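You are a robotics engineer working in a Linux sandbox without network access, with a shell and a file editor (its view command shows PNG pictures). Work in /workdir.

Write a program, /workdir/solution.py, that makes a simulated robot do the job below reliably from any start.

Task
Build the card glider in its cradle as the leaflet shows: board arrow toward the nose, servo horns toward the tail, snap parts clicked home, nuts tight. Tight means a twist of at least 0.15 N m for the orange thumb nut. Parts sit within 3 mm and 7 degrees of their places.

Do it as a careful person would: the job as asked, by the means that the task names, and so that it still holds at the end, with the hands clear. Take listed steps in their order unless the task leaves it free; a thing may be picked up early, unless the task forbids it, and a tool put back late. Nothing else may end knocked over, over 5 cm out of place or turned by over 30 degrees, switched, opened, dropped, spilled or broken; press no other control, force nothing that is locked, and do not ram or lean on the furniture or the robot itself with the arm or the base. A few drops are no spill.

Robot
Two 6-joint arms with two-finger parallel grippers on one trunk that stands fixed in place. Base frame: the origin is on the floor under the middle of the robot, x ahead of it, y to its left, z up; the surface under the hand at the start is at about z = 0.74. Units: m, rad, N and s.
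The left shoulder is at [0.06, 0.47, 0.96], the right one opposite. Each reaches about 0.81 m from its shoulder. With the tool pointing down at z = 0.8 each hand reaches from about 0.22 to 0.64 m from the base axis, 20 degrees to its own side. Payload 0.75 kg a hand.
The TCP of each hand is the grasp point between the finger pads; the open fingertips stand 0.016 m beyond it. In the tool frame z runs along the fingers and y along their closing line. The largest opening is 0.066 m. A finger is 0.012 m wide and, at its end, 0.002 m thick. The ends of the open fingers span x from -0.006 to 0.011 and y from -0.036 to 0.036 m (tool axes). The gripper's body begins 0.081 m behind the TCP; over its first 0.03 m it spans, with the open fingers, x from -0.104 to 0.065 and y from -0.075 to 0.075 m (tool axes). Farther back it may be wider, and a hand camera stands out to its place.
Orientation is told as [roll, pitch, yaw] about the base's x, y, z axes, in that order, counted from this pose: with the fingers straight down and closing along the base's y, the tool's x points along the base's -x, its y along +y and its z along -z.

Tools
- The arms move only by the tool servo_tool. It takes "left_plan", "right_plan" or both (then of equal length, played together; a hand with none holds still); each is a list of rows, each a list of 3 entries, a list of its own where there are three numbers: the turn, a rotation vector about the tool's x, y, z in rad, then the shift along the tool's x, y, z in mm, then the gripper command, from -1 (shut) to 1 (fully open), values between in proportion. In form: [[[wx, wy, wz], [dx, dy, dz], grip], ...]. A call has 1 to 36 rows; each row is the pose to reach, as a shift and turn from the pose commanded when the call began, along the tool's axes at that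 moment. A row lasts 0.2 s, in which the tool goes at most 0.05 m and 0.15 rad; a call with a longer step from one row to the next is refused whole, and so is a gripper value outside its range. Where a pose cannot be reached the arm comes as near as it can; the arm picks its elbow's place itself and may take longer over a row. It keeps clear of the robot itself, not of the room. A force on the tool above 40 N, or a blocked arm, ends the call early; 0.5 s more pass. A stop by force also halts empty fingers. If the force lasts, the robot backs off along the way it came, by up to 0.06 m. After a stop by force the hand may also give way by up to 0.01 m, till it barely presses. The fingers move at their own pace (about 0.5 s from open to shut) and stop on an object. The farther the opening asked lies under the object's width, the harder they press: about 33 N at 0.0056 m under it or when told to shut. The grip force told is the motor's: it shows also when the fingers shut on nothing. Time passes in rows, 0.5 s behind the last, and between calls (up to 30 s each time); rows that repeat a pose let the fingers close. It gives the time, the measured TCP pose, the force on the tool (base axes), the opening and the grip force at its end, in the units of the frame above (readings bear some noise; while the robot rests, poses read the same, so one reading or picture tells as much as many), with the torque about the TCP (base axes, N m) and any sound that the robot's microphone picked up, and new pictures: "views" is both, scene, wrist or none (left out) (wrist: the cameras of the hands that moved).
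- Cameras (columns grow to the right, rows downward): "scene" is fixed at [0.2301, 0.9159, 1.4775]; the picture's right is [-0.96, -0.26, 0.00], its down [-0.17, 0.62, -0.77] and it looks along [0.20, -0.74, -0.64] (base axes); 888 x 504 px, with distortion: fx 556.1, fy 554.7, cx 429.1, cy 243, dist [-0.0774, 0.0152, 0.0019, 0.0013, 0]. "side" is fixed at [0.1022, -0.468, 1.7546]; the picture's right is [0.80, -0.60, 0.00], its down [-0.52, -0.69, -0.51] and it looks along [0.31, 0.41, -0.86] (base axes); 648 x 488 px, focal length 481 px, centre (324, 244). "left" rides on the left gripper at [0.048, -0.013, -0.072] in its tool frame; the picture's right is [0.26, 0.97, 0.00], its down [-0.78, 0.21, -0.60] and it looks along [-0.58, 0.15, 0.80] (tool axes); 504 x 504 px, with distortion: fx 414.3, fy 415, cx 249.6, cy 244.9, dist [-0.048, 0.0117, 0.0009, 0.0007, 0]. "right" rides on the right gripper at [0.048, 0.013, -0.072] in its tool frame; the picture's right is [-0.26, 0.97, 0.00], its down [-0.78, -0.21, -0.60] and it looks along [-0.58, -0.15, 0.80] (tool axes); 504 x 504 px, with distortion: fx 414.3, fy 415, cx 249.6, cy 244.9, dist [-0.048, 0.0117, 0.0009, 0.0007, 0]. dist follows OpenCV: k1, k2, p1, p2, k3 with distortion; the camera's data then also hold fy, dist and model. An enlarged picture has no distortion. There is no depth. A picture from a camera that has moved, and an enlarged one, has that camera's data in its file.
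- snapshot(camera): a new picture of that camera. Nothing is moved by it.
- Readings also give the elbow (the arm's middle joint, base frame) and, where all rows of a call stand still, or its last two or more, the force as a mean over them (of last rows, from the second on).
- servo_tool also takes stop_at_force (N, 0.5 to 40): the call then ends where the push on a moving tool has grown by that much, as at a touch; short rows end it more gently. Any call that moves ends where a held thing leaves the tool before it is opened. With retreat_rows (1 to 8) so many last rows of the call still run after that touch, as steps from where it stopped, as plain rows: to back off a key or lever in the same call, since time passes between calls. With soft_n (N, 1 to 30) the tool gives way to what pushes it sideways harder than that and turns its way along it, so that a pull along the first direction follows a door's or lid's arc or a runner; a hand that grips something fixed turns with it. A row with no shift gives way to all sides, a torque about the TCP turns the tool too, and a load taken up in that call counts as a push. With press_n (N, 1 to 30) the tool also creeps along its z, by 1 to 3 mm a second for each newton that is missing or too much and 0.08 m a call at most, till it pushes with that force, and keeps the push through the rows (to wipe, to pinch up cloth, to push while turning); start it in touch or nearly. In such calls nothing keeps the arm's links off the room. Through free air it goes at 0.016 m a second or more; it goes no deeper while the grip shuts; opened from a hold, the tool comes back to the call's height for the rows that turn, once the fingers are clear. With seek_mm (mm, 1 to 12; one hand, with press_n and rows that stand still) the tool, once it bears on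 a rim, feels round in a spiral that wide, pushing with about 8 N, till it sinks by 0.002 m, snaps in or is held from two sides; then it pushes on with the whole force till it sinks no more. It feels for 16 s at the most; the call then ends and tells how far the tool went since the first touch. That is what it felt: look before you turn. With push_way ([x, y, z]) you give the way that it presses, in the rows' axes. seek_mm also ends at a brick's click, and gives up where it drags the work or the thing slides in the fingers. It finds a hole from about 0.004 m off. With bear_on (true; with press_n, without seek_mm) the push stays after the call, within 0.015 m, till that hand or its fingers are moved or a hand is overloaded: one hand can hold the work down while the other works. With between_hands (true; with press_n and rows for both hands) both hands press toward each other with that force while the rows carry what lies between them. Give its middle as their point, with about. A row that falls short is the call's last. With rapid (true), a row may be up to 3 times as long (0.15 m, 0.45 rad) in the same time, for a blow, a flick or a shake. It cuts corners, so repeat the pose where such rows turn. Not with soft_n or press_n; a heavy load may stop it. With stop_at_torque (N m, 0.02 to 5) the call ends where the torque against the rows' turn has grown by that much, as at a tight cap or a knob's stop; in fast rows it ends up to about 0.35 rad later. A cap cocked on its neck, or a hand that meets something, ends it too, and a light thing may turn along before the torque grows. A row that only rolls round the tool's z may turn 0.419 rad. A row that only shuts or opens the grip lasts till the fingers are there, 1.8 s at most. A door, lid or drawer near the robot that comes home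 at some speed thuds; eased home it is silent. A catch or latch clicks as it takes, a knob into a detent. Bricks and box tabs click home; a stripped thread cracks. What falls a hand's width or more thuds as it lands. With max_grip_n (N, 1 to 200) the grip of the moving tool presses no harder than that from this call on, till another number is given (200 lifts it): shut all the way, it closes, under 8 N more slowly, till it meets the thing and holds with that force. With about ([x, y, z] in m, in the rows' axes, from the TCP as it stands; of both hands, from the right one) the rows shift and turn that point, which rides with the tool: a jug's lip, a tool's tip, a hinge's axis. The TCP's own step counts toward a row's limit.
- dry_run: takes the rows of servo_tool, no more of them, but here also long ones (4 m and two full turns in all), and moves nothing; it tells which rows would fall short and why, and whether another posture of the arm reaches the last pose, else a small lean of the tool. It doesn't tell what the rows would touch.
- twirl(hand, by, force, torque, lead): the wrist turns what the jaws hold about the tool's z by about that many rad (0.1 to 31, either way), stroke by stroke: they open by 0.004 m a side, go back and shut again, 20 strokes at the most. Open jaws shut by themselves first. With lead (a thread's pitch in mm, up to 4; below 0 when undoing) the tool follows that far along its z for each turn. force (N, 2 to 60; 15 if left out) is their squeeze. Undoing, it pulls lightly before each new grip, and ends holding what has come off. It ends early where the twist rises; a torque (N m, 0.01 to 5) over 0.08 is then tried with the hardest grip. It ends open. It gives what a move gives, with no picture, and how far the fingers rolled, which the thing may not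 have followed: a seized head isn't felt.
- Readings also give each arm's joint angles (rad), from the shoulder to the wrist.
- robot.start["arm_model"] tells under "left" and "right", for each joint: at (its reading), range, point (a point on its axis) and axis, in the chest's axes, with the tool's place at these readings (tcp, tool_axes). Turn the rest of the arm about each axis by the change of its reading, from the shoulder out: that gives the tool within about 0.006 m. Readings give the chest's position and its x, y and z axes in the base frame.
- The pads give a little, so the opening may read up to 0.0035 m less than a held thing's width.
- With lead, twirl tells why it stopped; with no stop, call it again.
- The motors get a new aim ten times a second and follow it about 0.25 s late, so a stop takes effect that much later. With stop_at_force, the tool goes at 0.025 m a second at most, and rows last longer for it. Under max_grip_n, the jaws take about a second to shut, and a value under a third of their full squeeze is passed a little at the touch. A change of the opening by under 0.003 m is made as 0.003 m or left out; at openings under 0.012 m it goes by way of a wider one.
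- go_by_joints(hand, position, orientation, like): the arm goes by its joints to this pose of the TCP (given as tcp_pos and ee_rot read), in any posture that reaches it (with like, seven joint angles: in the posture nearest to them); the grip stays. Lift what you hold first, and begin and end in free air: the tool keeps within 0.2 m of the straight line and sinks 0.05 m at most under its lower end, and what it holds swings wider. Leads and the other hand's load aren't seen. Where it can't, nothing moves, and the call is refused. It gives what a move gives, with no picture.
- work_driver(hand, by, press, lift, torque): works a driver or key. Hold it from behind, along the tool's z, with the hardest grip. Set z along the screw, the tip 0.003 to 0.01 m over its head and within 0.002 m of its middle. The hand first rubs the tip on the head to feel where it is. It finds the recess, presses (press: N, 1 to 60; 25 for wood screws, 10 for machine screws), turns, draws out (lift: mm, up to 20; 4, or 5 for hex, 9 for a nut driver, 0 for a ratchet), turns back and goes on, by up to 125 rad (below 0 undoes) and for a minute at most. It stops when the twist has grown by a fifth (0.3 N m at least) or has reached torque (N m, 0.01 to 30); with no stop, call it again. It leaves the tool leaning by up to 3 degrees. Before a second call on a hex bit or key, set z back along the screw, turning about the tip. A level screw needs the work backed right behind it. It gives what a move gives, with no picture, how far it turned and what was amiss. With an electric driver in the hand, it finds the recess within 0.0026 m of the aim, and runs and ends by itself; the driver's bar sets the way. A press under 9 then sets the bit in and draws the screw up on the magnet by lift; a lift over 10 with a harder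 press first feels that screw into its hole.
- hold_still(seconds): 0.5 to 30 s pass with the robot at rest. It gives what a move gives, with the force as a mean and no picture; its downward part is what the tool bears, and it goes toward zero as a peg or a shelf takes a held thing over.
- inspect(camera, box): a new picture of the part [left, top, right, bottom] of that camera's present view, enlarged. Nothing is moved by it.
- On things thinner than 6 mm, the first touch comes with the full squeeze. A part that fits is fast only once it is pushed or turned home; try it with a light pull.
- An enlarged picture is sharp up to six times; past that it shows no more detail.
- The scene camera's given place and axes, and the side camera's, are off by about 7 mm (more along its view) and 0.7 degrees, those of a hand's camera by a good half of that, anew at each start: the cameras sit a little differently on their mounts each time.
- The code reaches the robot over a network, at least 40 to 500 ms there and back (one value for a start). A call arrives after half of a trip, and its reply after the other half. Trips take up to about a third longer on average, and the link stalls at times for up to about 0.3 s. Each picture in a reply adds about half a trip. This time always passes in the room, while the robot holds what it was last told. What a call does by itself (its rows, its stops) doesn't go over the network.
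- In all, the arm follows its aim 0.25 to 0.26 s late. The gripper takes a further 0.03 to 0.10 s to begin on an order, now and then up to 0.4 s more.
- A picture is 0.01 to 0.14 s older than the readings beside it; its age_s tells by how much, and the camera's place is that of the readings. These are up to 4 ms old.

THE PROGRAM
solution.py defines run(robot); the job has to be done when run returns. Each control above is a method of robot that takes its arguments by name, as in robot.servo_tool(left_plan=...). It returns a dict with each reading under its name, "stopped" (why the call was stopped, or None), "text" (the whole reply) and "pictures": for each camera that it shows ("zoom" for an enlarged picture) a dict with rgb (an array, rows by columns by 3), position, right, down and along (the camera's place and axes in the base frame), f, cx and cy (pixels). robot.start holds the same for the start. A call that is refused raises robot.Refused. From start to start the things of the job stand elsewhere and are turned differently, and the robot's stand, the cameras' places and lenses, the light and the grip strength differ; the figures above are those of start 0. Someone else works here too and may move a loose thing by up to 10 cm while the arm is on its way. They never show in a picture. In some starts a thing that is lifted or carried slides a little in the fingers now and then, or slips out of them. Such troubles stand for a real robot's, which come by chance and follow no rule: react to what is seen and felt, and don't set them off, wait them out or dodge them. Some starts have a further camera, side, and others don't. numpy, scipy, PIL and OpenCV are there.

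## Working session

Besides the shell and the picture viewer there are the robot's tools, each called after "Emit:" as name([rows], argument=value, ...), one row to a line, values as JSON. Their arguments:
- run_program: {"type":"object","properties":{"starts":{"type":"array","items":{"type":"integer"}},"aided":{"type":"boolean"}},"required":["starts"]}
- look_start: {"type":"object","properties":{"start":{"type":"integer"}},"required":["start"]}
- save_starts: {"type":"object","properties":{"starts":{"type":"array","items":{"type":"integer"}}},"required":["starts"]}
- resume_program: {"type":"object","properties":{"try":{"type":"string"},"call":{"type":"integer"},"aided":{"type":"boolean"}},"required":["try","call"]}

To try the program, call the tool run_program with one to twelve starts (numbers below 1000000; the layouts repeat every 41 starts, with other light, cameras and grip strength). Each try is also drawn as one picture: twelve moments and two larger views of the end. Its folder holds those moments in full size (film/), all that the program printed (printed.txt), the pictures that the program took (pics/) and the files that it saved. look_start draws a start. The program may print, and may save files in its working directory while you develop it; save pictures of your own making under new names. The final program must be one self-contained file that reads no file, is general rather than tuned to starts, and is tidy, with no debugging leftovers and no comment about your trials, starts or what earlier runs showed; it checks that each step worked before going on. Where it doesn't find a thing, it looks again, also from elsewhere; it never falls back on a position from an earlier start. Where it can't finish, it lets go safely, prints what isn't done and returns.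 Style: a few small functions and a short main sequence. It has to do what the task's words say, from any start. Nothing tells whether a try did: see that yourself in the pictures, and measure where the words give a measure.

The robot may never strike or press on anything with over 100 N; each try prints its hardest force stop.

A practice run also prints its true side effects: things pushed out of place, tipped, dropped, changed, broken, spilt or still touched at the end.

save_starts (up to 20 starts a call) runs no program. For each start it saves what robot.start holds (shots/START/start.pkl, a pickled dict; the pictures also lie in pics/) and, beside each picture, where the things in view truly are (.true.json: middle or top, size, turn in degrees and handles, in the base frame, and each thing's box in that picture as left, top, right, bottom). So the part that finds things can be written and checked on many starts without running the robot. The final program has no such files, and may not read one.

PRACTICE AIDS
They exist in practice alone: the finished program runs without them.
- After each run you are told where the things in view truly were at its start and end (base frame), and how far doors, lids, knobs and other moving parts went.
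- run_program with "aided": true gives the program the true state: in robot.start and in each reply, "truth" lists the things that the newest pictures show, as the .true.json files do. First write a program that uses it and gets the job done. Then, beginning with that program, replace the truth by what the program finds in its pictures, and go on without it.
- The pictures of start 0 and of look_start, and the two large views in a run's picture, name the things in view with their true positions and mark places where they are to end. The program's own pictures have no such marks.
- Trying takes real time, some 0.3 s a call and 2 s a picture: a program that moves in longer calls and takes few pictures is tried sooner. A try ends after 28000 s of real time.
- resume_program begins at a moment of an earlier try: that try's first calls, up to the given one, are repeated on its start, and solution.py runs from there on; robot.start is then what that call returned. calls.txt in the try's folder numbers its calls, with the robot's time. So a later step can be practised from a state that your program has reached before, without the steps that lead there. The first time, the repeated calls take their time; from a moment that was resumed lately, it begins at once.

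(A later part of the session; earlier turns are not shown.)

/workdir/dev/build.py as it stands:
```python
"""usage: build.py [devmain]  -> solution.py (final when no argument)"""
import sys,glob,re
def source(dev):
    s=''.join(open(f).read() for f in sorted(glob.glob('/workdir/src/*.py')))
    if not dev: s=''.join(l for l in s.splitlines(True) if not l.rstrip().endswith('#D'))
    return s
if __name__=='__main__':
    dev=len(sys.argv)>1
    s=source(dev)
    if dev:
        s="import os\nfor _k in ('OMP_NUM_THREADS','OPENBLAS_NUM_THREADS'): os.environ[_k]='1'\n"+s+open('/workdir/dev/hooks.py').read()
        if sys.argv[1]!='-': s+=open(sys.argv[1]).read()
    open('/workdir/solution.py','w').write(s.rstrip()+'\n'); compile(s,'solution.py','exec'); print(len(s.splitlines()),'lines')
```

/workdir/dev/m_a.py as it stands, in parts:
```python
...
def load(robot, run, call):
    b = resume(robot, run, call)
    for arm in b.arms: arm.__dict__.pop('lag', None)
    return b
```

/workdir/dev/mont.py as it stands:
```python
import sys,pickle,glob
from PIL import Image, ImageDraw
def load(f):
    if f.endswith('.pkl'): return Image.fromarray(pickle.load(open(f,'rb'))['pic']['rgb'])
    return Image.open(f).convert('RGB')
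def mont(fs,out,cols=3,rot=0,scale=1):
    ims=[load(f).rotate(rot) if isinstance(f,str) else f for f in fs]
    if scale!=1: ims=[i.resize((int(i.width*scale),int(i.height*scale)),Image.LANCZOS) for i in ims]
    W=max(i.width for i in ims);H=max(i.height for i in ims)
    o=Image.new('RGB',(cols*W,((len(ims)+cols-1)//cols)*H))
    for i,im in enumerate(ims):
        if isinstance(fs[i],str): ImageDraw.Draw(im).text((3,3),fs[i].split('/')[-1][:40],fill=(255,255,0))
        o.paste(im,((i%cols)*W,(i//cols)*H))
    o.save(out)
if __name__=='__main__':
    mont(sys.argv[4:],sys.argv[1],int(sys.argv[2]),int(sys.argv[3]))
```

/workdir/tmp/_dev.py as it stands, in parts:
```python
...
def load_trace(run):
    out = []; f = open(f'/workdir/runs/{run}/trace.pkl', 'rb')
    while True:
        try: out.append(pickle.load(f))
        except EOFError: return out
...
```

```bash
cd /workdir && cat > tmp/t20.py <<'E'
from env import *
np.set_printoptions(precision=3)
for t in load_trace('023_start5'):
    if 1003<=t['call']<=1010: print(t['call'],t['side'],'was',t['was'],'\n',t['aims'][:4],t['aims'][-1],'\n J',t['joints'],t['q'],t['F'],t['T'])
s=pickle.load(open('shots/0/start.pkl','rb'))
print(s['arm_model']['left'])
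E
timeout 200 dev/py tmp/t20.py; sed -n 1125,1150p runs/023_start5/log.txt | cut -c1-200
```

```text
1003 right was [ 0.817  0.838  1.033  0.006  0.994 -0.048] 
 [[ 0.817  0.838  1.033  0.006  0.994 -0.048]
 [ 0.817  0.838  1.033  0.006  0.994 -0.048]] [ 0.817  0.838  1.033  0.006  0.994 -0.048] 
 J [ 0.825  0.87   1.024  0.011  1.002 -0.083] [0.826, 0.873, 0.0, 1.019, 0.009, 1.005, -0.082] [0.1, 1.3, -0.6] [0.06, -0.17, 0.0]
1004 right was [ 0.817  0.838  1.033  0.006  0.994 -0.048] 
 [[ 0.813  0.856  1.029  0.034  0.995 -0.132]
 [ 0.809  0.874  1.024  0.061  0.996 -0.217]
 [ 0.796  0.881  1.011  0.104  1.012 -0.378]
 [ 0.784  0.892  0.989  0.143  1.037 -0.536]] [ 0.754  0.953  0.87   0.23   1.165 -0.976] 
 J [ 0.755  0.959  0.854  0.225  1.179 -0.971] [0.756, 0.96, 0.0, 0.853, 0.225, 1.178, -0.972] [-16.9, -15.1, 1.6] [0.11, -0.33, -0.05]
1005 right was [ 0.754  0.953  0.87   0.23   1.165 -0.976] 
 [[ 0.754  0.953  0.87   0.23   1.165 -0.976]
 [ 0.754  0.953  0.87   0.23   1.165 -0.976]] [ 0.754  0.953  0.87   0.23   1.165 -0.976] 
 J [ 0.758  0.959  0.855  0.227  1.177 -0.973] [0.757, 0.962, 0.0, 0.852, 0.227, 1.18, -0.974] [-11.0, -9.8, 1.6] [0.23, -0.42, -0.05]
1006 right was [ 0.754  0.953  0.87   0.23   1.165 -0.976] 
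 [[ 0.753  0.911  0.891  0.212  1.152 -0.923]
 [ 0.753  0.911  0.891  0.212  1.152 -0.923]
 [ 0.753  0.911  0.891  0.212  1.152 -0.923]] [ 0.753  0.911  0.891  0.212  1.152 -0.923] 
 J [ 0.761  0.953  0.866  0.216  1.169 -0.952] [0.761, 0.955, 0.0, 0.864, 0.216, 1.169, -0.955] [19.3, 19.2, -5.2] [-0.03, 0.4, 0.37]
1007 right was [ 0.753  0.911  0.891  0.212  1.152 -0.923] 
 [[ 0.756  0.903  0.907  0.204  1.135 -0.876]
 [ 0.756  0.903  0.907  0.204  1.135 -0.876]
 [ 0.756  0.903  0.907  0.204  1.135 -0.876]] [ 0.756  0.903  0.907  0.204  1.135 -0.876] 
 J [ 0.765  0.948  0.874  0.203  1.16  -0.912] [0.766, 0.951, 0.0, 0.871, 0.204, 1.162, -0.913] [17.5, 17.1, -4.7] [-0.09, 0.28, 0.46]
1008 right was [ 0.756  0.903  0.907  0.204  1.135 -0.876] 
 [[ 0.756  0.903  0.907  0.204  1.135 -0.876]
 [ 0.756  0.903  0.907  0.204  1.135 -0.876]] [ 0.756  0.903  0.907  0.204  1.135 -0.876] 
 J [ 0.766  0.948  0.875  0.203  1.159 -0.91 ] [0.766, 0.949, 0.0, 0.871, 0.202, 1.162, -0.911] [-3.2, -1.4, -0.5] [0.01, -0.16, -0.02]
1009 right was [ 0.756  0.903  0.907  0.204  1.135 -0.876] 
 [[ 0.756  0.925  0.868  0.2    1.158 -0.907]
 [ 0.756  0.911  0.856  0.198  1.183 -0.902]
 [ 0.756  0.898  0.843  0.196  1.208 -0.896]
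 [ 0.756  0.887  0.826  0.194  1.236 -0.891]] [ 0.756  0.876  0.809  0.192  1.263 -0.885] 
 J [ 0.755  0.957  0.709  0.195  1.345 -0.92 ] [0.756, 0.958, 0.0, 0.705, 0.194, 1.346, -0.92] [-1.3, -1.2, -5.6] [0.32, -0.2, -0.07]
1010 right was [ 0.756  0.876  0.809  0.192  1.263 -0.885] 
 [[ 0.74   0.803  0.948  0.174  1.246 -0.827]
 [ 0.725  0.729  1.088  0.156  1.228 -0.768]
 [ 0.71   0.656  1.227  0.137  1.21  -0.71 ]
 [ 0.694  0.582  1.366  0.119  1.193 -0.652]] [ 0.602  0.141  2.203  0.009  1.087 -0.302] 
 J [ 0.571  0.171  2.147 -0.016  1.137 -0.371] [0.571, 0.173, 0.0, 2.145, -0.016, 1.14, -0.372] [9.1, 6.3, -3.7] [-0.1, 0.33, -0.08]
{'at': [0.89745, 0.23736, 0.0, 1.27444, -0.00157, 1.64445, 0.89553], 'range': [[-3.05433, 3.05433], [-1.81514, 1.22173], [0.0, 0.0], [0.03491, 3.10669], [-3.05433, 3.05433], [-1.8326, 2.19911], [-3.05433, 3.05433]], 'point': [[0.06, 0.47, -0.0481], [0.06, 0.47, 0.0], [0.06, 0.47, 0.0], [0.1401, 0.3696, 0.2776], [0.2646, 0.2136, 0.2894], [0.3268, 0.1355, 0.2953], [0.326, 0.1368, 0.1905]], 'axis': [[0.0, 0.0, -1.0], [0.7817, 0.6236, 0.0], [0.0, 0.0, 0.0], [0.7817, 0.6236, 0.0], [-0.6226, 0.7804, -0.0589], [0.7816, 0.6237, 0.0016], [0.0078, -0.0124, 0.9999]], 'slides': [False, False, False, False, False, False, False], 'tcp': [0.3254, 0.138, 0.0956], 'tool_axes': [[-1.0, 0.001, 0.007], [0.0011, 0.9999, 0.0124], [-0.007, 0.0124, -0.9999]]}
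 985 p167  1893s    tight 0.21 [-1.08 0.50 0.34 | -0.23 -0.07 43.87] [-0.1, 0.42, 0.3] 22.60
 986 p167  1895s    tight 0.28 [-1.08 0.39 0.47 | -0.47 -0.16 41.94] [0.05, -0.11, 0.22] 22.70
 987 p167  1896s    tight 0.30 [-1.07 0.41 0.31 | -0.42 -0.16 39.32] [-0.27, 0.28, 0.38] 22.70
 988 p167  1897s    tight 0.32 [-1.01 0.29 0.32 | -0.54 0.08 37.13] [-0.14, 0.23, 0.35] 22.70
 989 p167  1898s    tight 0.26 [-1.08 0.14 0.38 | -0.29 -0.05 34.10] [-0.16, 0.25, 0.29] 22.90
 990 p167  1899s    tight 0.25 [-1.02 0.11 0.40 | -0.44 0.22 31.63] [-0.17, 0.25, 0.29] 23.00
 991 p167  1901s    tight 0.21 [-1.16 0.11 0.45 | -0.65 -0.08 28.96] [-0.2, 0.3, 0.26] 23.00
 992 p167  1902s    tight 0.21 [-1.17 0.15 0.50 | -0.30 -0.09 26.31] [-0.21, 0.29, 0.24] 23.00
 993 p167  1903s    tight 0.15 [-1.18 0.03 0.43 | -0.40 -0.01 23.52] [-0.14, 0.44, 0.23] 22.90
 994 p167  1904s    tight 0.08 [-1.18 0.21 0.57 | -0.50 -0.03 20.69] [0.36, -0.17, 0.07] 22.70
 995 p167  1906s    tight 0.15 [-1.02 0.54 0.50 | -0.15 0.05 18.58] [-0.18, 0.36, 0.14] 22.70
 996 p167  1907s    tight 0.17 [-0.95 0.20 0.52 | -0.29 0.18 15.90] [-0.31, 0.15, 0.17] 22.40
 997 p167  1908s    tight 0.05 [-0.84 -0.02 0.56 | -0.29 0.10 12.97] [-0.2, 0.4, 0.07] 22.10
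 998 p167  1909s    tight 0.06 [-0.95 -0.36 0.39 | -0.46 -0.00 10.40] [-0.21, 0.36, 0.12] 21.80
 999 p167  1910s    tight 0.13 [-0.98 -0.38 0.41 | -0.46 -0.03 8.39] [-0.11, 0.43, 0.17] 21.40
1000 p167  1912s    tight 0.25 [-1.14 -0.30 0.53 | -0.47 0.02 6.51] [-0.01, 0.07, 0.22] 21.40
1001 p167  1913s    tight 0.28 [-1.27 -0.14 0.35 | -0.54 -0.02 4.20] [-0.15, 0.26, 0.27] 21.40
1002 p167  1914s    tight 0.32 [-1.38 -0.06 0.49 | -0.55 -0.24 1.98] [-0.25, 0.32, 0.3] 21.40
1004 p167  1918s    leg [0.63 0.50 0.02 | 0.01 0.08 -0.05] twist -0.00 [-16.9, -15.1, 1.6] [0.11, -0.33, -0.05]
1006 p167  1921s    tight 0.28 [-0.79 1.29 -0.16 | -0.30 -0.11 44.25] [-0.03, 0.4, 0.37] 21.90
1007 p167  1922s    tight 0.37 [-0.80 1.37 -0.24 | -0.64 -0.11 42.34] [-0.09, 0.28, 0.46] 21.90
1008 p167  1924s    >> servo_tool None right hand out of reach, approached as far as the arm can: row 1 (row 1: the arm can't take that pose from this posture; short by 0.0 m and 0.052 rad)
1009 p167  1925s CHECKPOINT nut real 3292 cpu 279
1009 p167  1925s swing right False 0 29.83
1011 p168  1929s again nut 0.59 [2.69 -1.00 2.71 | -0.27 0.52 -179.75]
1011 p168  1929s leaning 0.79 0.80 [-0.83 -1.17 -1.27 | -3.28 2.41 0.06] truth [ 3.16 -2.35  2.01  3.39  0.15]
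```

```bash
cd /workdir && for s in 0 1 2 3 4 5; do echo == $s; grep -n "LOOSE\|again boom\|leaning\|TROUBLE\|PLAN boom\|held boom" runs/023_start$s/log.txt | grep -A1 "boom\|LOOSE\|TROUBLE" | grep -v "^--" | cut -c1-210 | head -22; done; grep -c . tmp/plan_all.txt
```

```text
== 0
84:  47 p020   137s LOOSE missing [] []
90:  50 p021   145s leaning 0.85 0.85 [-0.01 -0.00 -0.03 | 0.05 0.01 -0.01] truth [-0.88  2.81 -0.45 -0.29  0.11]
192: 139 p040   300s TROUBLE the battery slipped out of the fingers
203: 148 p044   319s leaning 0.80 0.80 [0.06 -0.03 -0.05 | -0.01 -0.09 -0.00] truth [  -1.13    3.21    0.44   -0.31 -179.71]
214: 159 p046   362s TROUBLE the fingers missed the battery
224: 170 p050   389s TROUBLE the battery is not where it was
235: 178 p054   406s leaning 0.81 0.81 [0.01 -0.01 0.03 | -0.03 0.03 0.01] truth [  -1.73    2.34    0.37   -0.22 -179.69]
321: 244 p065   544s again boom 0.92 [0.16 0.02 -1.04 | -0.33 -0.05 -0.10]
322: 244 p065   544s leaning 0.98 0.98 [-0.01 0.01 -0.01 | 0.06 0.00 0.02] truth [-2.41  2.48 -0.23 -0.49  0.11]
324: 244 p065   544s PLAN boom | left w32 o46 c1.2 lean 38 at [409. 356.] | left w32 o46 c1.7 lean 45 at [490. 563.] | left w28 o42 c0.2 lean 8 at [490. 563.] | left w28 o42 c0.2 lean 0 at [459. 234.]
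326: 246 p066   554s again boom 0.72 [0.33 0.11 -0.78 | 0.32 0.05 -0.32]
327: 248 p067   557s again boom 0.76 [-0.08 -0.45 -0.16 | -0.11 -0.06 0.17]
335: 258 p068   571s held boom 0.72 0.72 326 [0.12 -0.12 0.54 | -0.23 -0.25 0.28]
341: 267 p069   590s again boom 0.87 [-0.27 -1.04 -1.94 | -7.58 0.15 1.32]
342: 267 p069   590s leaning 0.88 0.88 [-0.00 -0.00 -0.01 | -0.01 0.00 0.00] truth [-3.36  2.29 -0.23  0.32  0.1 ]
344: 267 p069   590s PLAN boom | left w28 o42 c0.0 lean 0 at [490. 555.] | left w28 o42 c0.2 lean 0 at [459. 233.]
346: 269 p070   595s again boom 0.76 [0.13 0.44 -0.65 | 0.16 -0.18 0.05]
347: 271 p071   598s again boom 0.78 [0.02 0.35 -0.41 | 0.09 -0.08 -0.11]
357: 283 p072   614s held boom 0.80 0.80 381 [0.03 -0.22 0.31 | -0.26 -0.02 0.30]
360: 285 p073   620s held boom 0.71 0.71 381 [-0.04 0.11 0.09 | -0.05 0.03 -0.11]
363: 287 p074   624s held boom 0.72 0.72 381 [0.01 0.01 -0.02 | -0.05 -0.04 0.04]
385: 305 p075   650s held boom 0.70 0.70 353 [-0.22 0.20 0.29 | -0.65 -0.81 -0.03]
== 1
93:  47 p020   150s LOOSE missing [] [('battery', array([7.49, 8.34, 1.86, 0.13, 0.15])), ('nut', array([ 3.9 , 10.5 ,  1.47,  3.88,  0.1 ])), ('left wing', array([6.64, 8.98, 0.75, 1.16, 0.47])), ('receiver', 
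98:  50 p021   158s leaning 0.73 0.73 [-0.22 0.22 -0.36 | 0.14 0.21 -0.05] truth [-3.42  6.35 -4.53  0.09  0.12]
100:  50 p021   158s TROUBLE no board is within reach
104:  53 p022   174s leaning 0.73 0.73 [-0.02 0.02 -0.02 | 0.00 0.03 -0.00] truth [-3.29  6.12 -4.37  0.12  0.25]
106:  53 p022   174s TROUBLE no board is within reach
110:  56 p023   189s leaning 0.73 0.73 [-0.28 0.27 -0.43 | 0.13 0.17 -0.06] truth [-3.41  6.38 -4.03  0.22  0.3 ]
133:  84 p027   248s again boom 0.00 [500.54 -431.02 -735.91 | -0.23 -0.11 95.90]
180: 125 p035   326s leaning 0.71 0.71 [0.03 -0.05 -0.10 | -0.05 0.05 -0.02] truth [-0.73  4.83 -1.1  -0.05  0.15]
260: 194 p051   455s again boom 0.84 [5.67 -0.57 -1.09 | -0.33 -0.29 -0.42]
261: 194 p051   455s leaning 0.81 0.81 [0.01 0.01 -0.09 | -0.03 -0.03 -0.00] truth [-3.89  7.26 -2.83 -0.32  0.28]
264: 194 p051   455s PLAN boom | left w28 o42 c0.0 lean 0 at [478. 445.] | left w28 o42 c0.2 lean 0 at [411. 185.]
266: 196 p052   463s again boom 0.71 [0.66 1.58 -0.46 | 0.18 -0.05 -0.22]
267: 198 p053   466s again boom 0.74 [0.17 -0.13 -0.15 | -0.03 -0.06 -0.01]
277: 211 p054   486s held boom 0.77 0.77 370 [0.34 0.15 0.03 | -0.63 -0.09 -0.53]
280: 213 p055   491s held boom 0.74 0.74 370 [-0.11 0.06 0.04 | -0.21 -0.18 0.07]
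283: 215 p056   495s held boom 0.76 0.76 370 [0.11 -0.08 0.00 | 0.24 0.27 -0.05]
310: 238 p057   532s held boom 0.76 0.76 353 [-0.09 0.05 0.26 | -0.91 -1.19 0.33]
318: 243 p059   544s leaning 0.64 0.64 [-0.05 0.02 0.06 | 0.04 0.12 -0.02] truth [ 0.33  4.5   0.32 -0.18  0.57]
464: 361 p083   792s TROUBLE no clear way for the left arm
469: 363 p084   798s leaning 0.59 0.59 [-0.13 0.48 -0.76 | 0.90 0.08 -0.42] truth [-1.55  5.07 -0.92 -0.37  0.72]
472: 363 p084   798s TROUBLE no clear way for the left arm
477: 365 p085   804s leaning 0.56 0.58 [0.08 -0.17 0.33 | -0.31 -0.14 0.13] truth [-1.37  5.37 -0.29 -1.04  0.29]
== 2
100:  46 p020   139s LOOSE missing [] [('fin', array([ 7.96,  3.87, -3.45, -1.4 ,  9.09])), ('right wing', array([12.4 ,  4.62, -0.01,  0.27,  0.06])), ('board', array([ 9.83,  7.12, -0.31,  0.22,  0.78])), ('h
105:  49 p021   148s leaning 0.67 0.67 [-0.17 -0.26 -0.38 | -0.17 0.28 0.03] truth [ 2.78 -2.76 -1.6  -0.6   0.66]
263: 195 p049   402s again boom 0.82 [-8.29 -2.71 -0.21 | -0.67 -0.46 -1.13]
264: 195 p049   402s leaning 0.78 0.78 [0.00 -0.01 -0.03 | -0.04 -0.08 -0.01] truth [ 3.94 -0.82 -0.45 -0.65  0.32]
266: 195 p049   402s PLAN boom | left w28 o42 c0.0 lean 0 at [416. 349.] | left w28 o42 c0.2 lean 0 at [413. 130.]
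268: 197 p050   409s again boom 0.72 [-0.65 0.19 0.04 | -0.01 0.11 -0.04]
269: 199 p051   412s again boom 0.73 [-0.29 -0.22 0.10 | -0.04 0.13 0.05]
277: 209 p052   426s held boom 0.66 0.66 342 [0.66 -0.14 -0.42 | -0.32 0.39 -0.36]
280: 211 p053   430s held boom 0.68 0.68 341 [-0.03 -0.02 -0.02 | 0.11 0.10 -0.03]
283: 213 p054   433s held boom 0.67 0.67 340 [-0.01 0.02 0.09 | -0.07 -0.00 0.01]
308: 234 p055   463s held boom 0.66 0.66 315 [-0.03 0.04 0.01 | -0.23 -0.48 0.15]
315: 239 p057   475s leaning 0.54 0.54 [0.00 -0.01 0.00 | -0.03 -0.00 -0.01] truth [ 2.52 -1.04  0.28 -0.15  0.15]
== 3
95:  47 p020   138s LOOSE missing [] [('battery', array([ 5.6 , 14.24,  0.1 , -0.59,  0.48])), ('board', array([ 3.58, 10.96, -0.26,  0.6 ,  0.4 ])), ('servo', array([ 3.77, 10.25,  0.22, -0.14,  0.34])), ('rec
101:  50 p021   146s leaning 0.78 0.78 [-0.04 0.04 -0.17 | 0.16 0.16 -0.02] truth [ 0.72  2.61 -2.22  0.24  0.34]
103:  50 p021   146s again boom 0.64 [6.27 1.14 -4.96 | -0.32 0.30 0.20]
146:  91 p029   223s leaning 0.66 0.66 [-0.01 0.07 -0.12 | 0.05 -0.09 -0.01] truth [ 0.17  1.97 -1.1  -0.25  0.29]
232: 170 p045   366s again boom 0.91 [-0.03 -0.09 -0.13 | 0.25 -0.77 179.72]
233: 170 p045   366s leaning 0.93 0.93 [0.05 -0.37 0.13 | -0.51 -0.02 -0.17] truth [ 0.72  3.07 -2.69  0.23 -0.58]
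235: 170 p045   366s PLAN boom | left w32 o51 c2.3 lean 22 at [509. 432.] | left w32 o46 c2.9 lean 60 at [530. 483.] | left w28 o42 c0.2 lean 8 at [530. 483.] | left w28 o42 c0.2 lean 0 at [461. 231.]
237: 172 p046   375s again boom 0.81 [0.39 -0.75 -0.89 | 0.82 0.09 -0.03]
238: 174 p047   378s again boom 0.80 [-0.18 -0.08 0.18 | -0.20 0.01 0.08]
248: 187 p048   396s held boom 0.09 0.10 191 [0.10 -0.04 0.92 | 0.05 -0.08 0.06]
249: 187 p048   396s TROUBLE the boom sits badly in the fingers
258: 199 p049   416s again boom 0.78 [-4.44 -2.08 28.07 | 175.57 -0.44 22.41]
259: 199 p049   416s leaning 0.83 0.82 [5.66 0.08 -0.13 | -0.55 0.05 0.65] truth [ -9.81 -16.18  -3.24  -0.54   3.02]
260: 199 p049   416s PLAN boom | left w32 o46 c1.3 lean 41 at [498. 419.] | left w32 o46 c1.7 lean 45 at [530. 477.] | left w28 o42 c0.2 lean 8 at [530. 477.] | left w28 o42 c0.2 lean 0 at [461. 231.]
262: 201 p050   426s again boom 0.35 [-6.18 -1.87 2.41 | 2.16 -0.16 0.19]
263: 203 p051   428s again boom 0.42 [-0.50 -0.57 -0.05 | 0.28 0.27 0.30]
273: 216 p051   448s TROUBLE the fingers missed the boom
276: 219 p052   454s again boom 0.73 [12.40 2.82 -1.52 | -0.12 -1.39 179.78]
277: 219 p052   454s leaning 0.65 0.64 [-0.10 -0.38 -0.06 | -0.06 -0.07 0.45] truth [-14.52 -12.84  -2.54 179.41  -0.31]
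279: 219 p052   454s PLAN boom | left w32 o46 c1.7 lean 37 at [493. 423.] | left w32 o46 c1.7 lean 45 at [530. 483.] | left w28 o42 c0.2 lean 8 at [530. 483.] | left w28 o42 c0.2 lean 0 at [461. 231.]
281: 221 p053   465s again boom 0.61 [2.46 0.13 -1.58 | 0.52 -0.06 -0.01]
282: 223 p054   468s again boom 0.48 [0.13 0.48 0.27 | -0.02 0.20 -0.07]
== 4
122:  50 p022   156s LOOSE missing [] [('boom', array([ -5.06,   2.69,   3.35, 179.73,   0.28]))]
127:  53 p023   164s leaning 0.71 0.71 [-0.04 -0.19 -0.24 | -0.10 0.23 -0.02] truth [ 0.37  7.33 -1.53  0.57  0.35]
297: 213 p051   457s again boom 0.80 [4.28 4.72 -1.25 | 0.94 0.77 -179.38]
298: 213 p051   457s leaning 0.75 0.75 [-0.01 -0.05 -0.01 | -0.03 -0.00 0.01] truth [-4.13  6.88 -1.13  0.33 -0.21]
301: 213 p051   457s PLAN boom | left w32 o53 c5.3 lean 26 at [490. 404.] | left w32 o46 c2.9 lean 60 at [470. 603.] | left w28 o42 c0.3 lean 11 at [470. 603.] | left w28 o42 c0.3 lean 8 at [462. 136.]
303: 216 p052   470s again boom 0.81 [1.33 0.09 -0.93 | 0.24 -0.02 0.01]
304: 218 p053   474s again boom 0.76 [0.16 -0.66 0.19 | -0.47 -0.03 -0.12]
314: 231 p054   493s held boom 0.08 0.44 138 [-6.89 -0.74 -2.96 | 0.52 -6.99 -1.29]
317: 235 p054   503s TROUBLE the boom slipped out of the fingers
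326: 242 p057   520s again boom 0.35 [-16.11 -7.31 11.00 | 0.53 126.89 127.56]
327: 242 p057   520s TROUBLE the boom is not where it was
440: 325 p096   723s TROUBLE no boom is within reach
448: 329 p098   734s again boom 0.35 [-4.92 -0.89 8.72 | -0.19 0.07 0.09]
449: 329 p098   734s TROUBLE the boom is not where it was
535: 389 p126   881s again boom 0.47 [-10.29 -18.71 12.55 | -0.06 -132.34 -121.80]
536: 389 p126   881s leaning 0.49 0.51 [2.55 -0.73 -0.56 | 2.74 -0.39 -2.93] truth [-376.04 -859.2   738.53 -127.16    0.48]
538: 389 p126   881s PLAN boom | right w32 o46 c1.2 lean 38 at [ 215. -208.] | right w32 o46 c1.7 lean 45 at [ 450. -477.] | right w28 o42 c0.3 lean 11 at [ 450. -477.] | right w28 o37 c0.0 lean 8 at [350.  80.
540: 391 p127   890s again boom 0.33 [-7.06 -0.83 7.48 | 0.02 -0.46 0.25]
541: 393 p128   892s again boom 0.38 [2.81 1.07 0.66 | 2.91 0.08 0.07]
551: 406 p128   912s TROUBLE the fingers missed the boom
== 5
119:  59 p026   169s LOOSE missing [] []
124:  62 p027   180s leaning 0.64 0.64 [0.07 -0.12 -0.12 | -0.10 -0.03 -0.05] truth [ 4.23  0.01 -1.72 -0.25  0.28]
134:  72 p030   202s TROUBLE the board sits badly in the fingers
147:  90 p031   240s leaning 0.72 0.72 [-0.02 -0.06 -0.09 | -0.01 0.08 -0.02] truth [ 3.26 -1.15 -0.34  0.13  0.42]
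307: 240 p059   509s again boom 0.85 [-2.40 1.61 0.08 | 0.15 -0.39 0.19]
308: 240 p059   509s leaning 0.83 0.83 [0.01 0.00 -0.01 | 0.01 -0.04 -0.01] truth [ 6.01 -2.37  0.79  0.34  0.38]
311: 240 p059   509s PLAN boom | left w28 o42 c0.0 lean 0 at [447. 412.] | left w28 o42 c0.2 lean 0 at [414. 179.]
313: 242 p060   517s again boom 0.72 [-0.78 -0.97 -0.45 | 0.12 0.19 0.17]
314: 244 p061   520s again boom 0.76 [-0.19 0.28 -0.72 | -0.11 -0.14 -0.15]
324: 257 p062   538s held boom 0.73 0.73 365 [0.20 -0.14 0.38 | -0.24 -0.02 0.02]
327: 259 p063   543s held boom 0.73 0.73 365 [-0.01 0.03 -0.03 | 0.04 0.08 -0.05]
330: 261 p064   546s held boom 0.73 0.73 365 [0.01 -0.02 0.02 | 0.14 0.04 -0.02]
358: 285 p065   582s held boom 0.75 0.75 343 [-0.12 0.07 0.22 | -0.65 -1.52 0.06]
361: 287 p066   585s held boom 0.73 0.73 372 [-0.01 0.00 0.05 | -0.01 -0.03 0.04]
364: 289 p067   589s held boom 0.73 0.73 372 [0.02 -0.02 0.00 | 0.09 0.08 -0.03]
393: 314 p068   625s held boom 0.75 0.75 350 [-0.09 0.08 0.18 | -0.67 -1.19 0.09]
401: 319 p070   636s leaning 0.58 0.59 [-0.03 -0.03 0.50 | 0.13 0.11 -0.04] truth [ 4.45 -1.27  0.91 -0.44  0.28]
637: 508 p113   963s TROUBLE no clear way for the left arm
645: 519 p114   987s leaning 0.86 0.87 [0.04 -0.23 0.05 | -0.26 -0.06 -0.26] truth [ 4.61 -0.87  0.07 -0.05 -0.11]
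806: 648 p130  1210s TROUBLE the fin does not go into its seat
817: 660 p131  1231s leaning 0.59 0.59 [0.13 0.05 -0.48 | -0.15 -0.42 -0.05] truth [ 5.94 -1.13  0.19  0.28  0.52]
1165:1029 p171  1958s TROUBLE the nut sits badly in the fingers
137
```

```bash
cd /workdir && sed -n 232,262p runs/023_start3/log.txt | cut -c1-200; dev/m 3 500 runs/023_start3/ov/p045_boom.jpg runs/023_start3/ov/p047_boom.jpg runs/023_start3/ov/p048_held.jpg runs/023_start3/ov/p049_boom.jpg runs/023_start4/ov/p053_boom.jpg runs/023_start4/ov/p054_held.jpg
```

```text
 170 p045   366s again boom 0.91 [-0.03 -0.09 -0.13 | 0.25 -0.77 179.72]
 170 p045   366s leaning 0.93 0.93 [0.05 -0.37 0.13 | -0.51 -0.02 -0.17] truth [ 0.72  3.07 -2.69  0.23 -0.58]
 170 p045   366s again hatch 0.63 [-7.50 -6.06 0.07 | -0.31 -0.02 -0.45]
 170 p045   366s PLAN boom | left w32 o51 c2.3 lean 22 at [509. 432.] | left w32 o46 c2.9 lean 60 at [530. 483.] | left w28 o42 c0.2 lean 8 at [530. 483.] | left w28 o42 c0.2 lean 0 at [461. 231.]
 170 p045   366s swing left False 0 46.22
 172 p046   375s again boom 0.81 [0.39 -0.75 -0.89 | 0.82 0.09 -0.03]
 174 p047   378s again boom 0.80 [-0.18 -0.08 0.18 | -0.20 0.01 0.08]
 175 p047   380s    close [-2.21 -5.41 -2.79 | -0.84 0.50 0.16] [-5.4, 0.1, 4.6]
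 176 p047   381s    close [-1.75 -2.96 -6.39 | -0.15 0.09 0.28] [6.2, 0.5, 2.1]
 177 p047   383s    close [-1.87 -2.83 -6.59 | -0.12 0.14 0.15] [-8.0, -1.1, 3.1]
 178 p047   384s    close [-2.08 -0.40 -7.86 | 0.54 -0.02 -0.16] [-11.1, -0.8, 4.1]
 180 p047   387s    close [-3.63 -4.53 -5.58 | -1.00 0.53 0.46] [-2.8, 1.3, 4.5]
 181 p047   388s    close [-4.77 -3.35 -8.33 | -0.57 0.73 0.21] [-16.7, -1.0, 3.9]
 182 p047   390s    close [-2.51 -3.17 -9.09 | -0.36 0.23 0.42] [1.0, 1.0, 5.9]
 183 p047   391s    close [-2.48 -3.15 -9.19 | -0.27 0.16 0.41] [3.8, 0.5, 7.5]
 185 p047   394s shut 31.70 32 [0.07 0.14 10.11 | 0.14 0.09 -0.26]
 187 p048   396s held boom 0.09 0.10 191 [0.10 -0.04 0.92 | 0.05 -0.08 0.06]
 187 p048   396s TROUBLE the boom sits badly in the fingers
 187 p048   396s CHECKPOINT trouble real 481 cpu 98
 188 p048   398s swing left False 0 30.00
 190 p048   402s    down [1.71 -4.21 2.47 | -0.68 -0.33 0.13] [-4.5, 1.3, 3.6]
 191 p048   404s    down [1.65 -2.78 0.58 | -0.30 -0.44 -0.10] [-5.1, 0.2, 3.3]
 192 p048   405s    down [0.35 -0.86 -3.36 | -0.03 -0.00 -0.17] [-12.6, -1.4, 3.1]
 193 p048   406s    down [0.35 -0.86 -3.56 | -0.03 -0.00 -0.17] [-12.1, -0.5, 5.7]
 194 p048   408s    down [0.53 -0.78 -3.65 | -0.07 0.14 0.02] [-16.5, -0.3, 10.1]
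 197 p048   412s swing left False 0 31.25
 199 p049   416s again boom 0.78 [-4.44 -2.08 28.07 | 175.57 -0.44 22.41]
 199 p049   416s leaning 0.83 0.82 [5.66 0.08 -0.13 | -0.55 0.05 0.65] truth [ -9.81 -16.18  -3.24  -0.54   3.02]
 199 p049   416s PLAN boom | left w32 o46 c1.3 lean 41 at [498. 419.] | left w32 o46 c1.7 lean 45 at [530. 477.] | left w28 o42 c0.2 lean 8 at [530. 477.] | left w28 o42 c0.2 lean 0 at [461. 231.]
 199 p049   416s swing left False 0 26.77
 201 p050   426s again boom 0.35 [-6.18 -1.87 2.41 | 2.16 -0.16 0.19]
```

View /workdir/tmp/a.png

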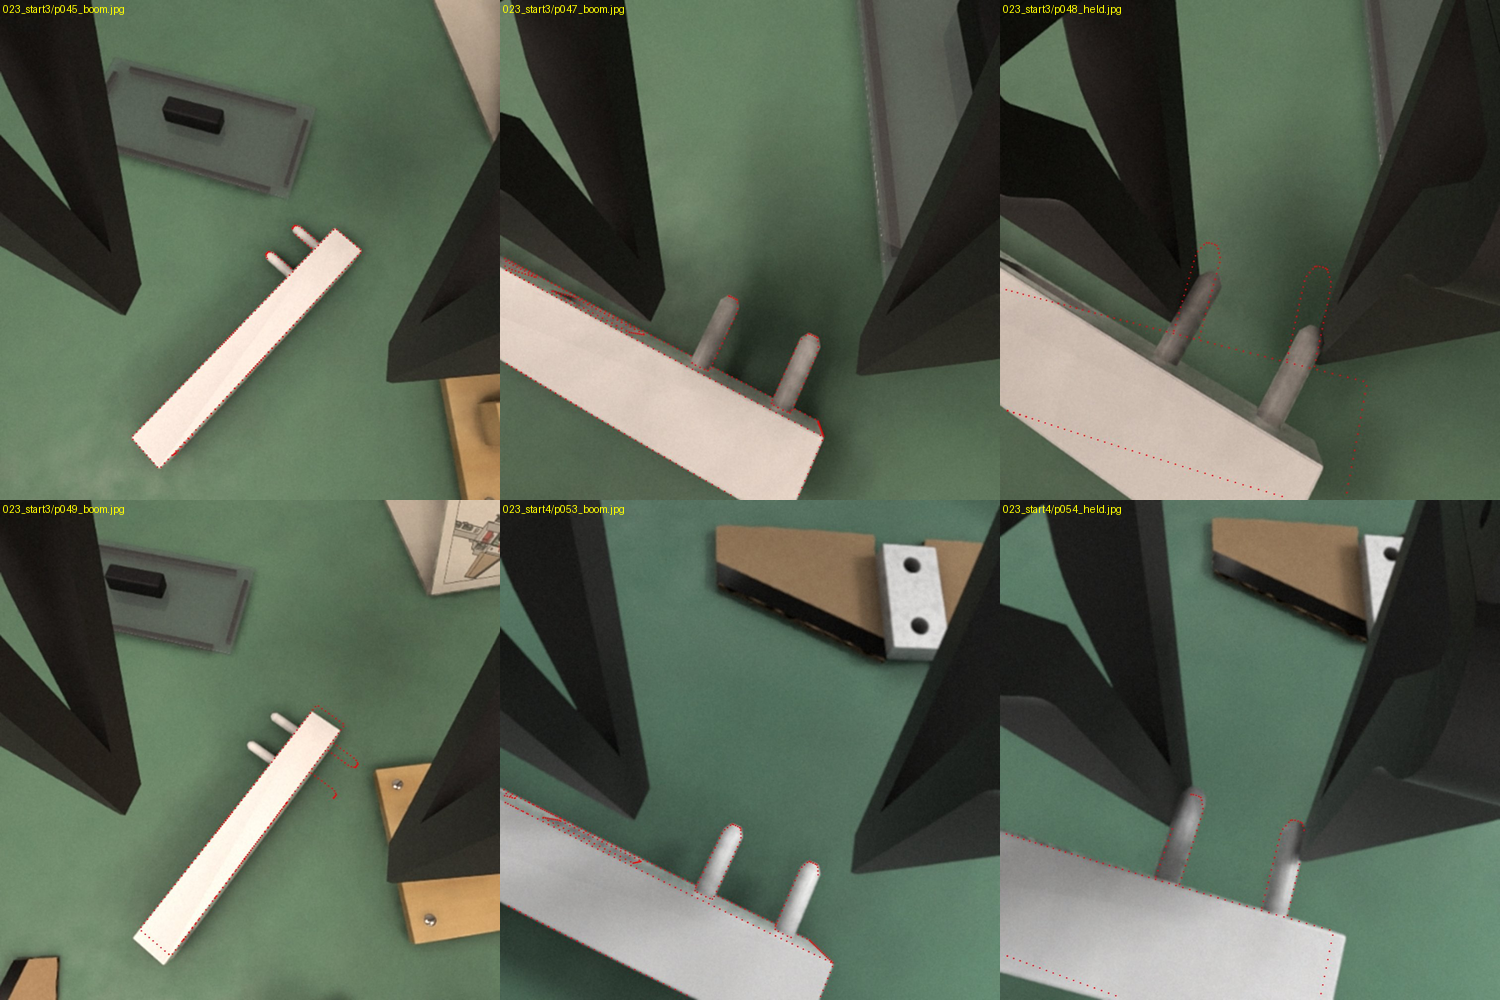

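```bash
cd /workdir && dev/m 3 600 runs/023_start0/ov/p029_receiver.jpg runs/023_start0/ov/p031_receiver.jpg runs/023_start0/ov/p037_battery.jpg runs/023_start0/ov/p039_battery.jpg runs/023_start0/ov/p044_battery.jpg runs/023_start0/ov/p056_battery.jpg; cat dev/m
```

```text
#!/bin/bash
# usage: m cols size files... -> tmp/a.png
exec /workdir/dev/py - "$@" <<'P'
import sys
from PIL import Image, ImageDraw
cols,size,fs=int(sys.argv[1]),int(sys.argv[2]),sys.argv[3:]
o=Image.new('RGB',(cols*size,(len(fs)+cols-1)//cols*size))
for i,f in enumerate(fs):
    im=Image.open(f).convert('RGB'); k=size/max(im.size); im=im.resize((int(im.width*k),int(im.height*k)),Image.LANCZOS)
    ImageDraw.Draw(im).text((3,3),f.replace('runs/','').replace('/ov','')[-45:],fill=(255,255,0)); o.paste(im,(i%cols*size,i//cols*size))
o.save('/workdir/tmp/a.png')
P
```

View /workdir/tmp/a.png

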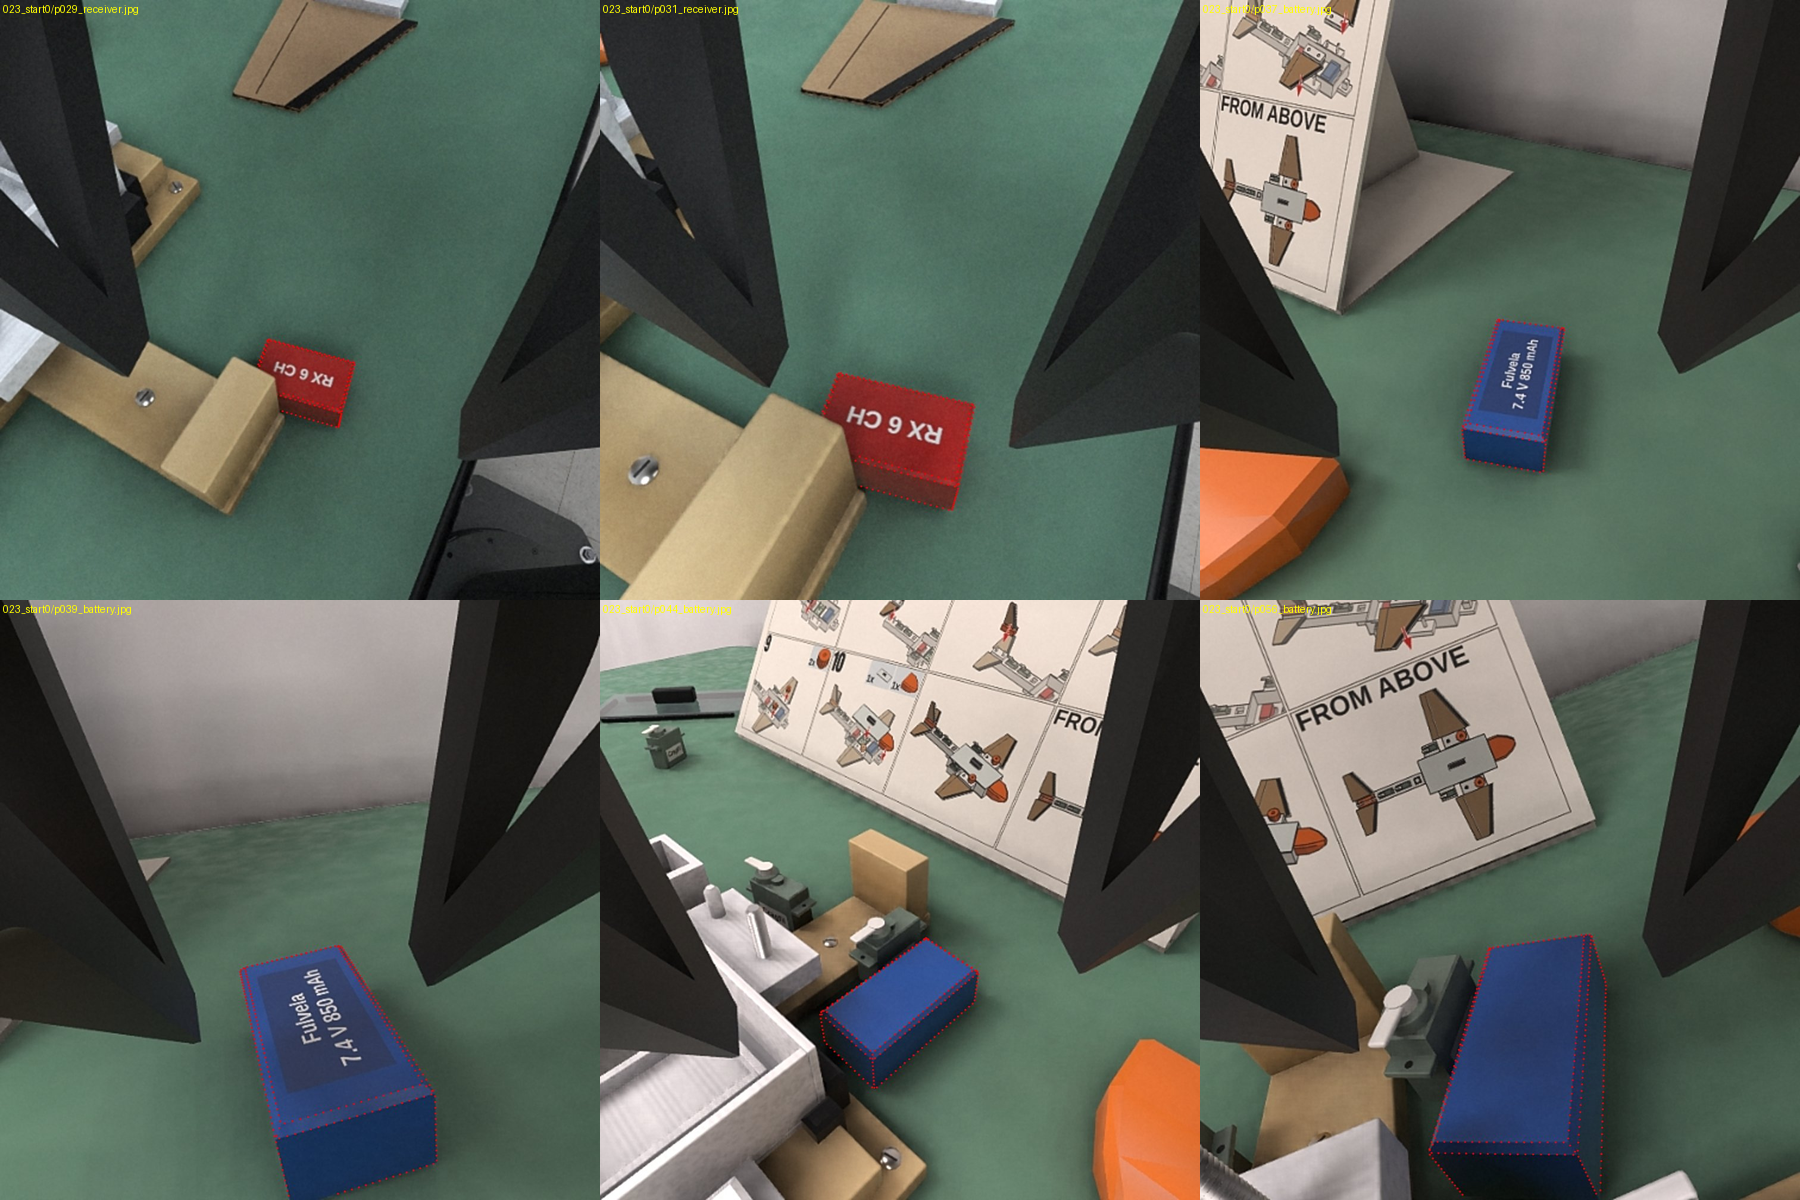

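```bash
cd /workdir && for s in 0 1 2 3 4 5; do echo == $s; grep -B1 -A3 "cradle not taken" runs/023_start$s/log.txt | grep "cradle l\|cradle r\|held\|again\|FINAL\|s boom" | cut -c1-130 | head -24; done; echo; grep -h "s boom " runs/023_start*/log.txt | awk '{print $5,$6}' | sort -n | head -20 | tr '\n' ';'
```

```text
== 0
== 1
== 2
 400 p093   752s cradle left 0.61 35 [0.02 -0.12 0.01 | -0.00 -0.00 0.05] prior 1.84
 400 p093   752s boom 0.75 33 [0.92 0.46 2.34 | -0.17 0.32 -0.18]
 400 p093   752s held tailplane 0.69 0.69 580 [0.01 0.14 0.14 | -0.02 -0.25 0.09]
 402 p094   755s cradle left 0.64 35 [0.10 -0.02 0.13 | 0.00 0.03 0.06] prior 1.85
 402 p094   755s boom 0.76 31 [0.60 0.32 1.63 | -0.11 0.25 -0.14]
 402 p094   755s held tailplane 0.71 0.71 578 [-0.00 0.02 0.04 | 0.00 -0.15 0.02]
 416 p095   775s cradle left 0.61 39 [-0.11 0.15 -0.03 | 0.01 0.04 0.03] prior 1.88
 416 p095   775s boom 0.65 102 [1.17 1.17 1.72 | 0.04 0.12 -0.01]
 416 p095   775s held tailplane 0.71 0.70 565 [0.07 -0.08 -0.28 | 0.08 0.35 0.06]
 419 p096   782s cradle left 0.26 85 [0.25 -0.01 0.18 | -0.01 0.05 0.05] prior 1.83
 419 p096   782s boom 0.42 164 [0.40 0.57 1.06 | -0.18 0.84 -0.06]
 419 p096   782s FINAL tailplane 0.79 0.79 [0.58 0.20 -0.89 | -0.20 -0.37 -0.05] [0.57 0.19 -0.94 | -0.17 -0.32 -0.06]
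 935 p151  1786s cradle left 0.34 439 [0.30 -0.13 0.42 | -0.12 0.15 -0.19] prior 1.76
 935 p151  1786s held hatch 0.44 0.44 928 [-0.01 -0.25 0.43 | -0.96 -0.24 -0.42]
 937 p152  1790s cradle left 0.33 419 [0.22 0.23 0.67 | -0.40 -0.30 0.08] prior 1.76
 937 p152  1790s held hatch 0.43 0.43 931 [0.04 -0.04 -0.08 | -0.02 0.08 -0.02]
 956 p153  1819s cradle left 0.46 428 [-0.37 -0.25 0.36 | -0.12 0.08 -0.28] prior 1.76
 956 p153  1819s held hatch 0.35 0.34 920 [-0.49 0.26 0.96 | -0.42 -0.81 0.06]
 959 p154  1825s cradle left 0.57 776 [-0.22 -0.57 0.18 | -0.36 -0.19 -0.22] prior 1.76
== 3
== 4
== 5
 562 p122  1067s cradle left 0.30 321 [-0.30 -0.73 0.01 | 0.08 -0.16 -0.32] prior 1.75
 562 p122  1067s boom 0.17 87 [0.19 -1.30 -1.39 | 0.14 0.35 -0.18]
 562 p122  1067s held fin 0.57 0.57 474 [0.34 -0.20 0.27 | 0.16 0.45 0.17]
 564 p123  1071s cradle left 0.31 267 [0.04 -2.63 -0.31 | 0.12 -0.35 0.43] prior 1.76
 564 p123  1071s boom 0.16 109 [0.16 -1.12 -0.95 | 0.07 0.34 -0.12]
 564 p123  1071s held fin 0.55 0.54 475 [-0.00 0.02 -0.04 | -0.04 -0.02 -0.04]
 595 p124  1128s cradle left 0.23 273 [-0.75 -1.51 -0.02 | -0.03 0.29 0.05] prior 1.76
 595 p124  1128s boom 0.13 119 [0.03 -2.12 -0.66 | 0.21 0.26 -0.20]
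 595 p124  1128s held fin 0.47 0.50 500 [-0.03 0.14 0.03 | -1.73 0.97 0.18]
 597 p125  1132s cradle left 0.26 344 [0.96 -1.01 0.09 | -0.07 0.64 0.18] prior 1.76
 597 p125  1132s boom 0.14 105 [0.31 -1.34 -1.40 | 0.15 0.65 -0.38]
 597 p125  1132s held fin 0.52 0.52 503 [-0.01 0.01 0.21 | 0.13 0.22 0.06]
 599 p126  1135s cradle left 0.27 332 [1.11 -1.08 -0.33 | -0.14 0.70 0.08] prior 1.76
 599 p126  1135s boom 0.13 106 [0.08 -1.45 -0.80 | 0.18 0.56 -0.50]
 599 p126  1135s held fin 0.52 0.52 502 [-0.02 0.01 -0.01 | 0.04 -0.03 -0.03]
 617 p127  1162s cradle left 0.23 294 [0.22 0.36 -0.02 | -0.07 0.14 0.04] prior 1.76
 617 p127  1162s boom 0.12 114 [-0.70 -2.06 -2.30 | 0.12 0.56 -0.21]
 617 p127  1162s held fin 0.49 0.49 502 [0.15 0.00 0.10 | -0.25 1.15 -0.17]
 619 p128  1166s cradle left 0.26 313 [-0.33 -0.55 -0.55 | -0.00 0.42 -0.29] prior 1.76
 619 p128  1166s boom 0.13 109 [0.90 -1.96 -0.58 | 0.16 0.28 -0.19]
 619 p128  1166s held fin 0.50 0.50 506 [-0.04 0.00 0.03 | 0.07 -0.02 0.04]
 621 p129  1169s cradle left 0.26 312 [-0.15 -0.33 -0.04 | -0.14 0.32 -0.22] prior 1.76
 621 p129  1169s boom 0.11 109 [-0.64 -1.25 -1.01 | 0.16 0.43 -0.71]
 621 p129  1169s held fin 0.51 0.51 506 [-0.03 -0.01 -0.02 | 0.06 -0.04 0.03]

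0.11 109;0.12 114;0.12 115;0.13 106;0.13 109;0.13 119;0.14 105;0.16 109;0.17 87;0.42 164;0.44 266;0.51 141;0.57 109;0.62 93;0.64 295;0.65 102;0.65 372;0.66 300;0.69 119;0.71 271;
```

```bash
cd /workdir && grep -c "^start" tmp/plan_all.txt; grep "NONE\|missing \['" tmp/plan_all.txt; awk '{for(i=1;i<=NF;i++) if($i=="col" && $(i+1)<4) print}' tmp/plan_all.txt | cut -c1-150
```

```text
14
  7 receiver NONE 2.3s [622.  26.] col 4
  13 battery NONE 3.9s [594. -29.] col 6
  0 receiver  0.8s [310.  12.] col -0 | l w34 c0.0 k0 l0 | l w34 c0.0 k0 l0
  0 boom  4.2s [410. 332.] col 2 | l w32 c1.1 k0 l37 | l w32 c1.7 k0 l45 | l w28 c0.2 k0 l8 | l w28 c0.2 k0 l0
  0 servo  10.6s [558.  81.] col 2 | l w13 c11.6 k27 l26 | l w13 c1.2 k0 l23
  0 servo  4.8s [568.   9.] col 3 | r w13 c6.7 k18 l39 | r w13 c1.1 k0 l38 | l w13 c0.0 k0 l0 | l w13 c0.0 k0 l0
  1 servo  1.8s [432. 282.] col 3 | l w13 c0.7 k0 l30 | l w13 c1.5 k0 l30
  2 fin  11.0s [334. 132.] col 2 | l w14 c2.8 k13 l11 | l w14 c0.2 k0 l7 | l w44 c1.6 k0 l45 | l w44 c1.7 k0 l45 | l w18 c0.2 k0 l8 | l w18 c0.0 k0 l0
  5 servo  0.5s [423. 289.] col 2 | l w13 c0.2 k0 l15 | l w13 c0.7 k0 l15
  5 fin  6.7s [352. 299.] col 1 | l w44 c0.0 k0 l7 | l w44 c0.0 k0 l7 | l w44 c1.6 k0 l45 | l w44 c1.7 k0 l45 | l w18 c0.2 k0 l8 | l w18 c0.0 k0 l0
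  7 fin  6.2s [538. 309.] col -1 | l w44 c0.0 k0 l2 | l w44 c0.0 k0 l7 | l w44 c1.6 k0 l45 | l w44 c1.7 k0 l45 | l w18 c0.2 k0 l8 | l w18 c0.0 k0 l0
  10 fin  7.2s [317. 138.] col 1 | l w44 c0.0 k0 l1 | l w44 c0.0 k0 l0 | l w44 c1.6 k0 l45 | l w44 c8.3 k0 l53
  11 boom  2.9s [620. 360.] col 2 | l w32 c5.3 k18 l39 | l w32 c1.7 k0 l45 | l w28 c0.2 k0 l8 | l w28 c0.2 k0 l0
  11 servo  0.6s [594. 256.] col -0 | l w13 c0.4 k0 l8 | l w13 c0.2 k0 l8
  13 fin  7.2s [473. 285.] col -1 | l w44 c0.0 k0 l2 | l w44 c0.0 k0 l7 | l w44 c1.6 k0 l45 | l w44 c1.7 k0 l45 | l w18 c0.2 k0 l8 | l w18 c0.0 k0 l0
```

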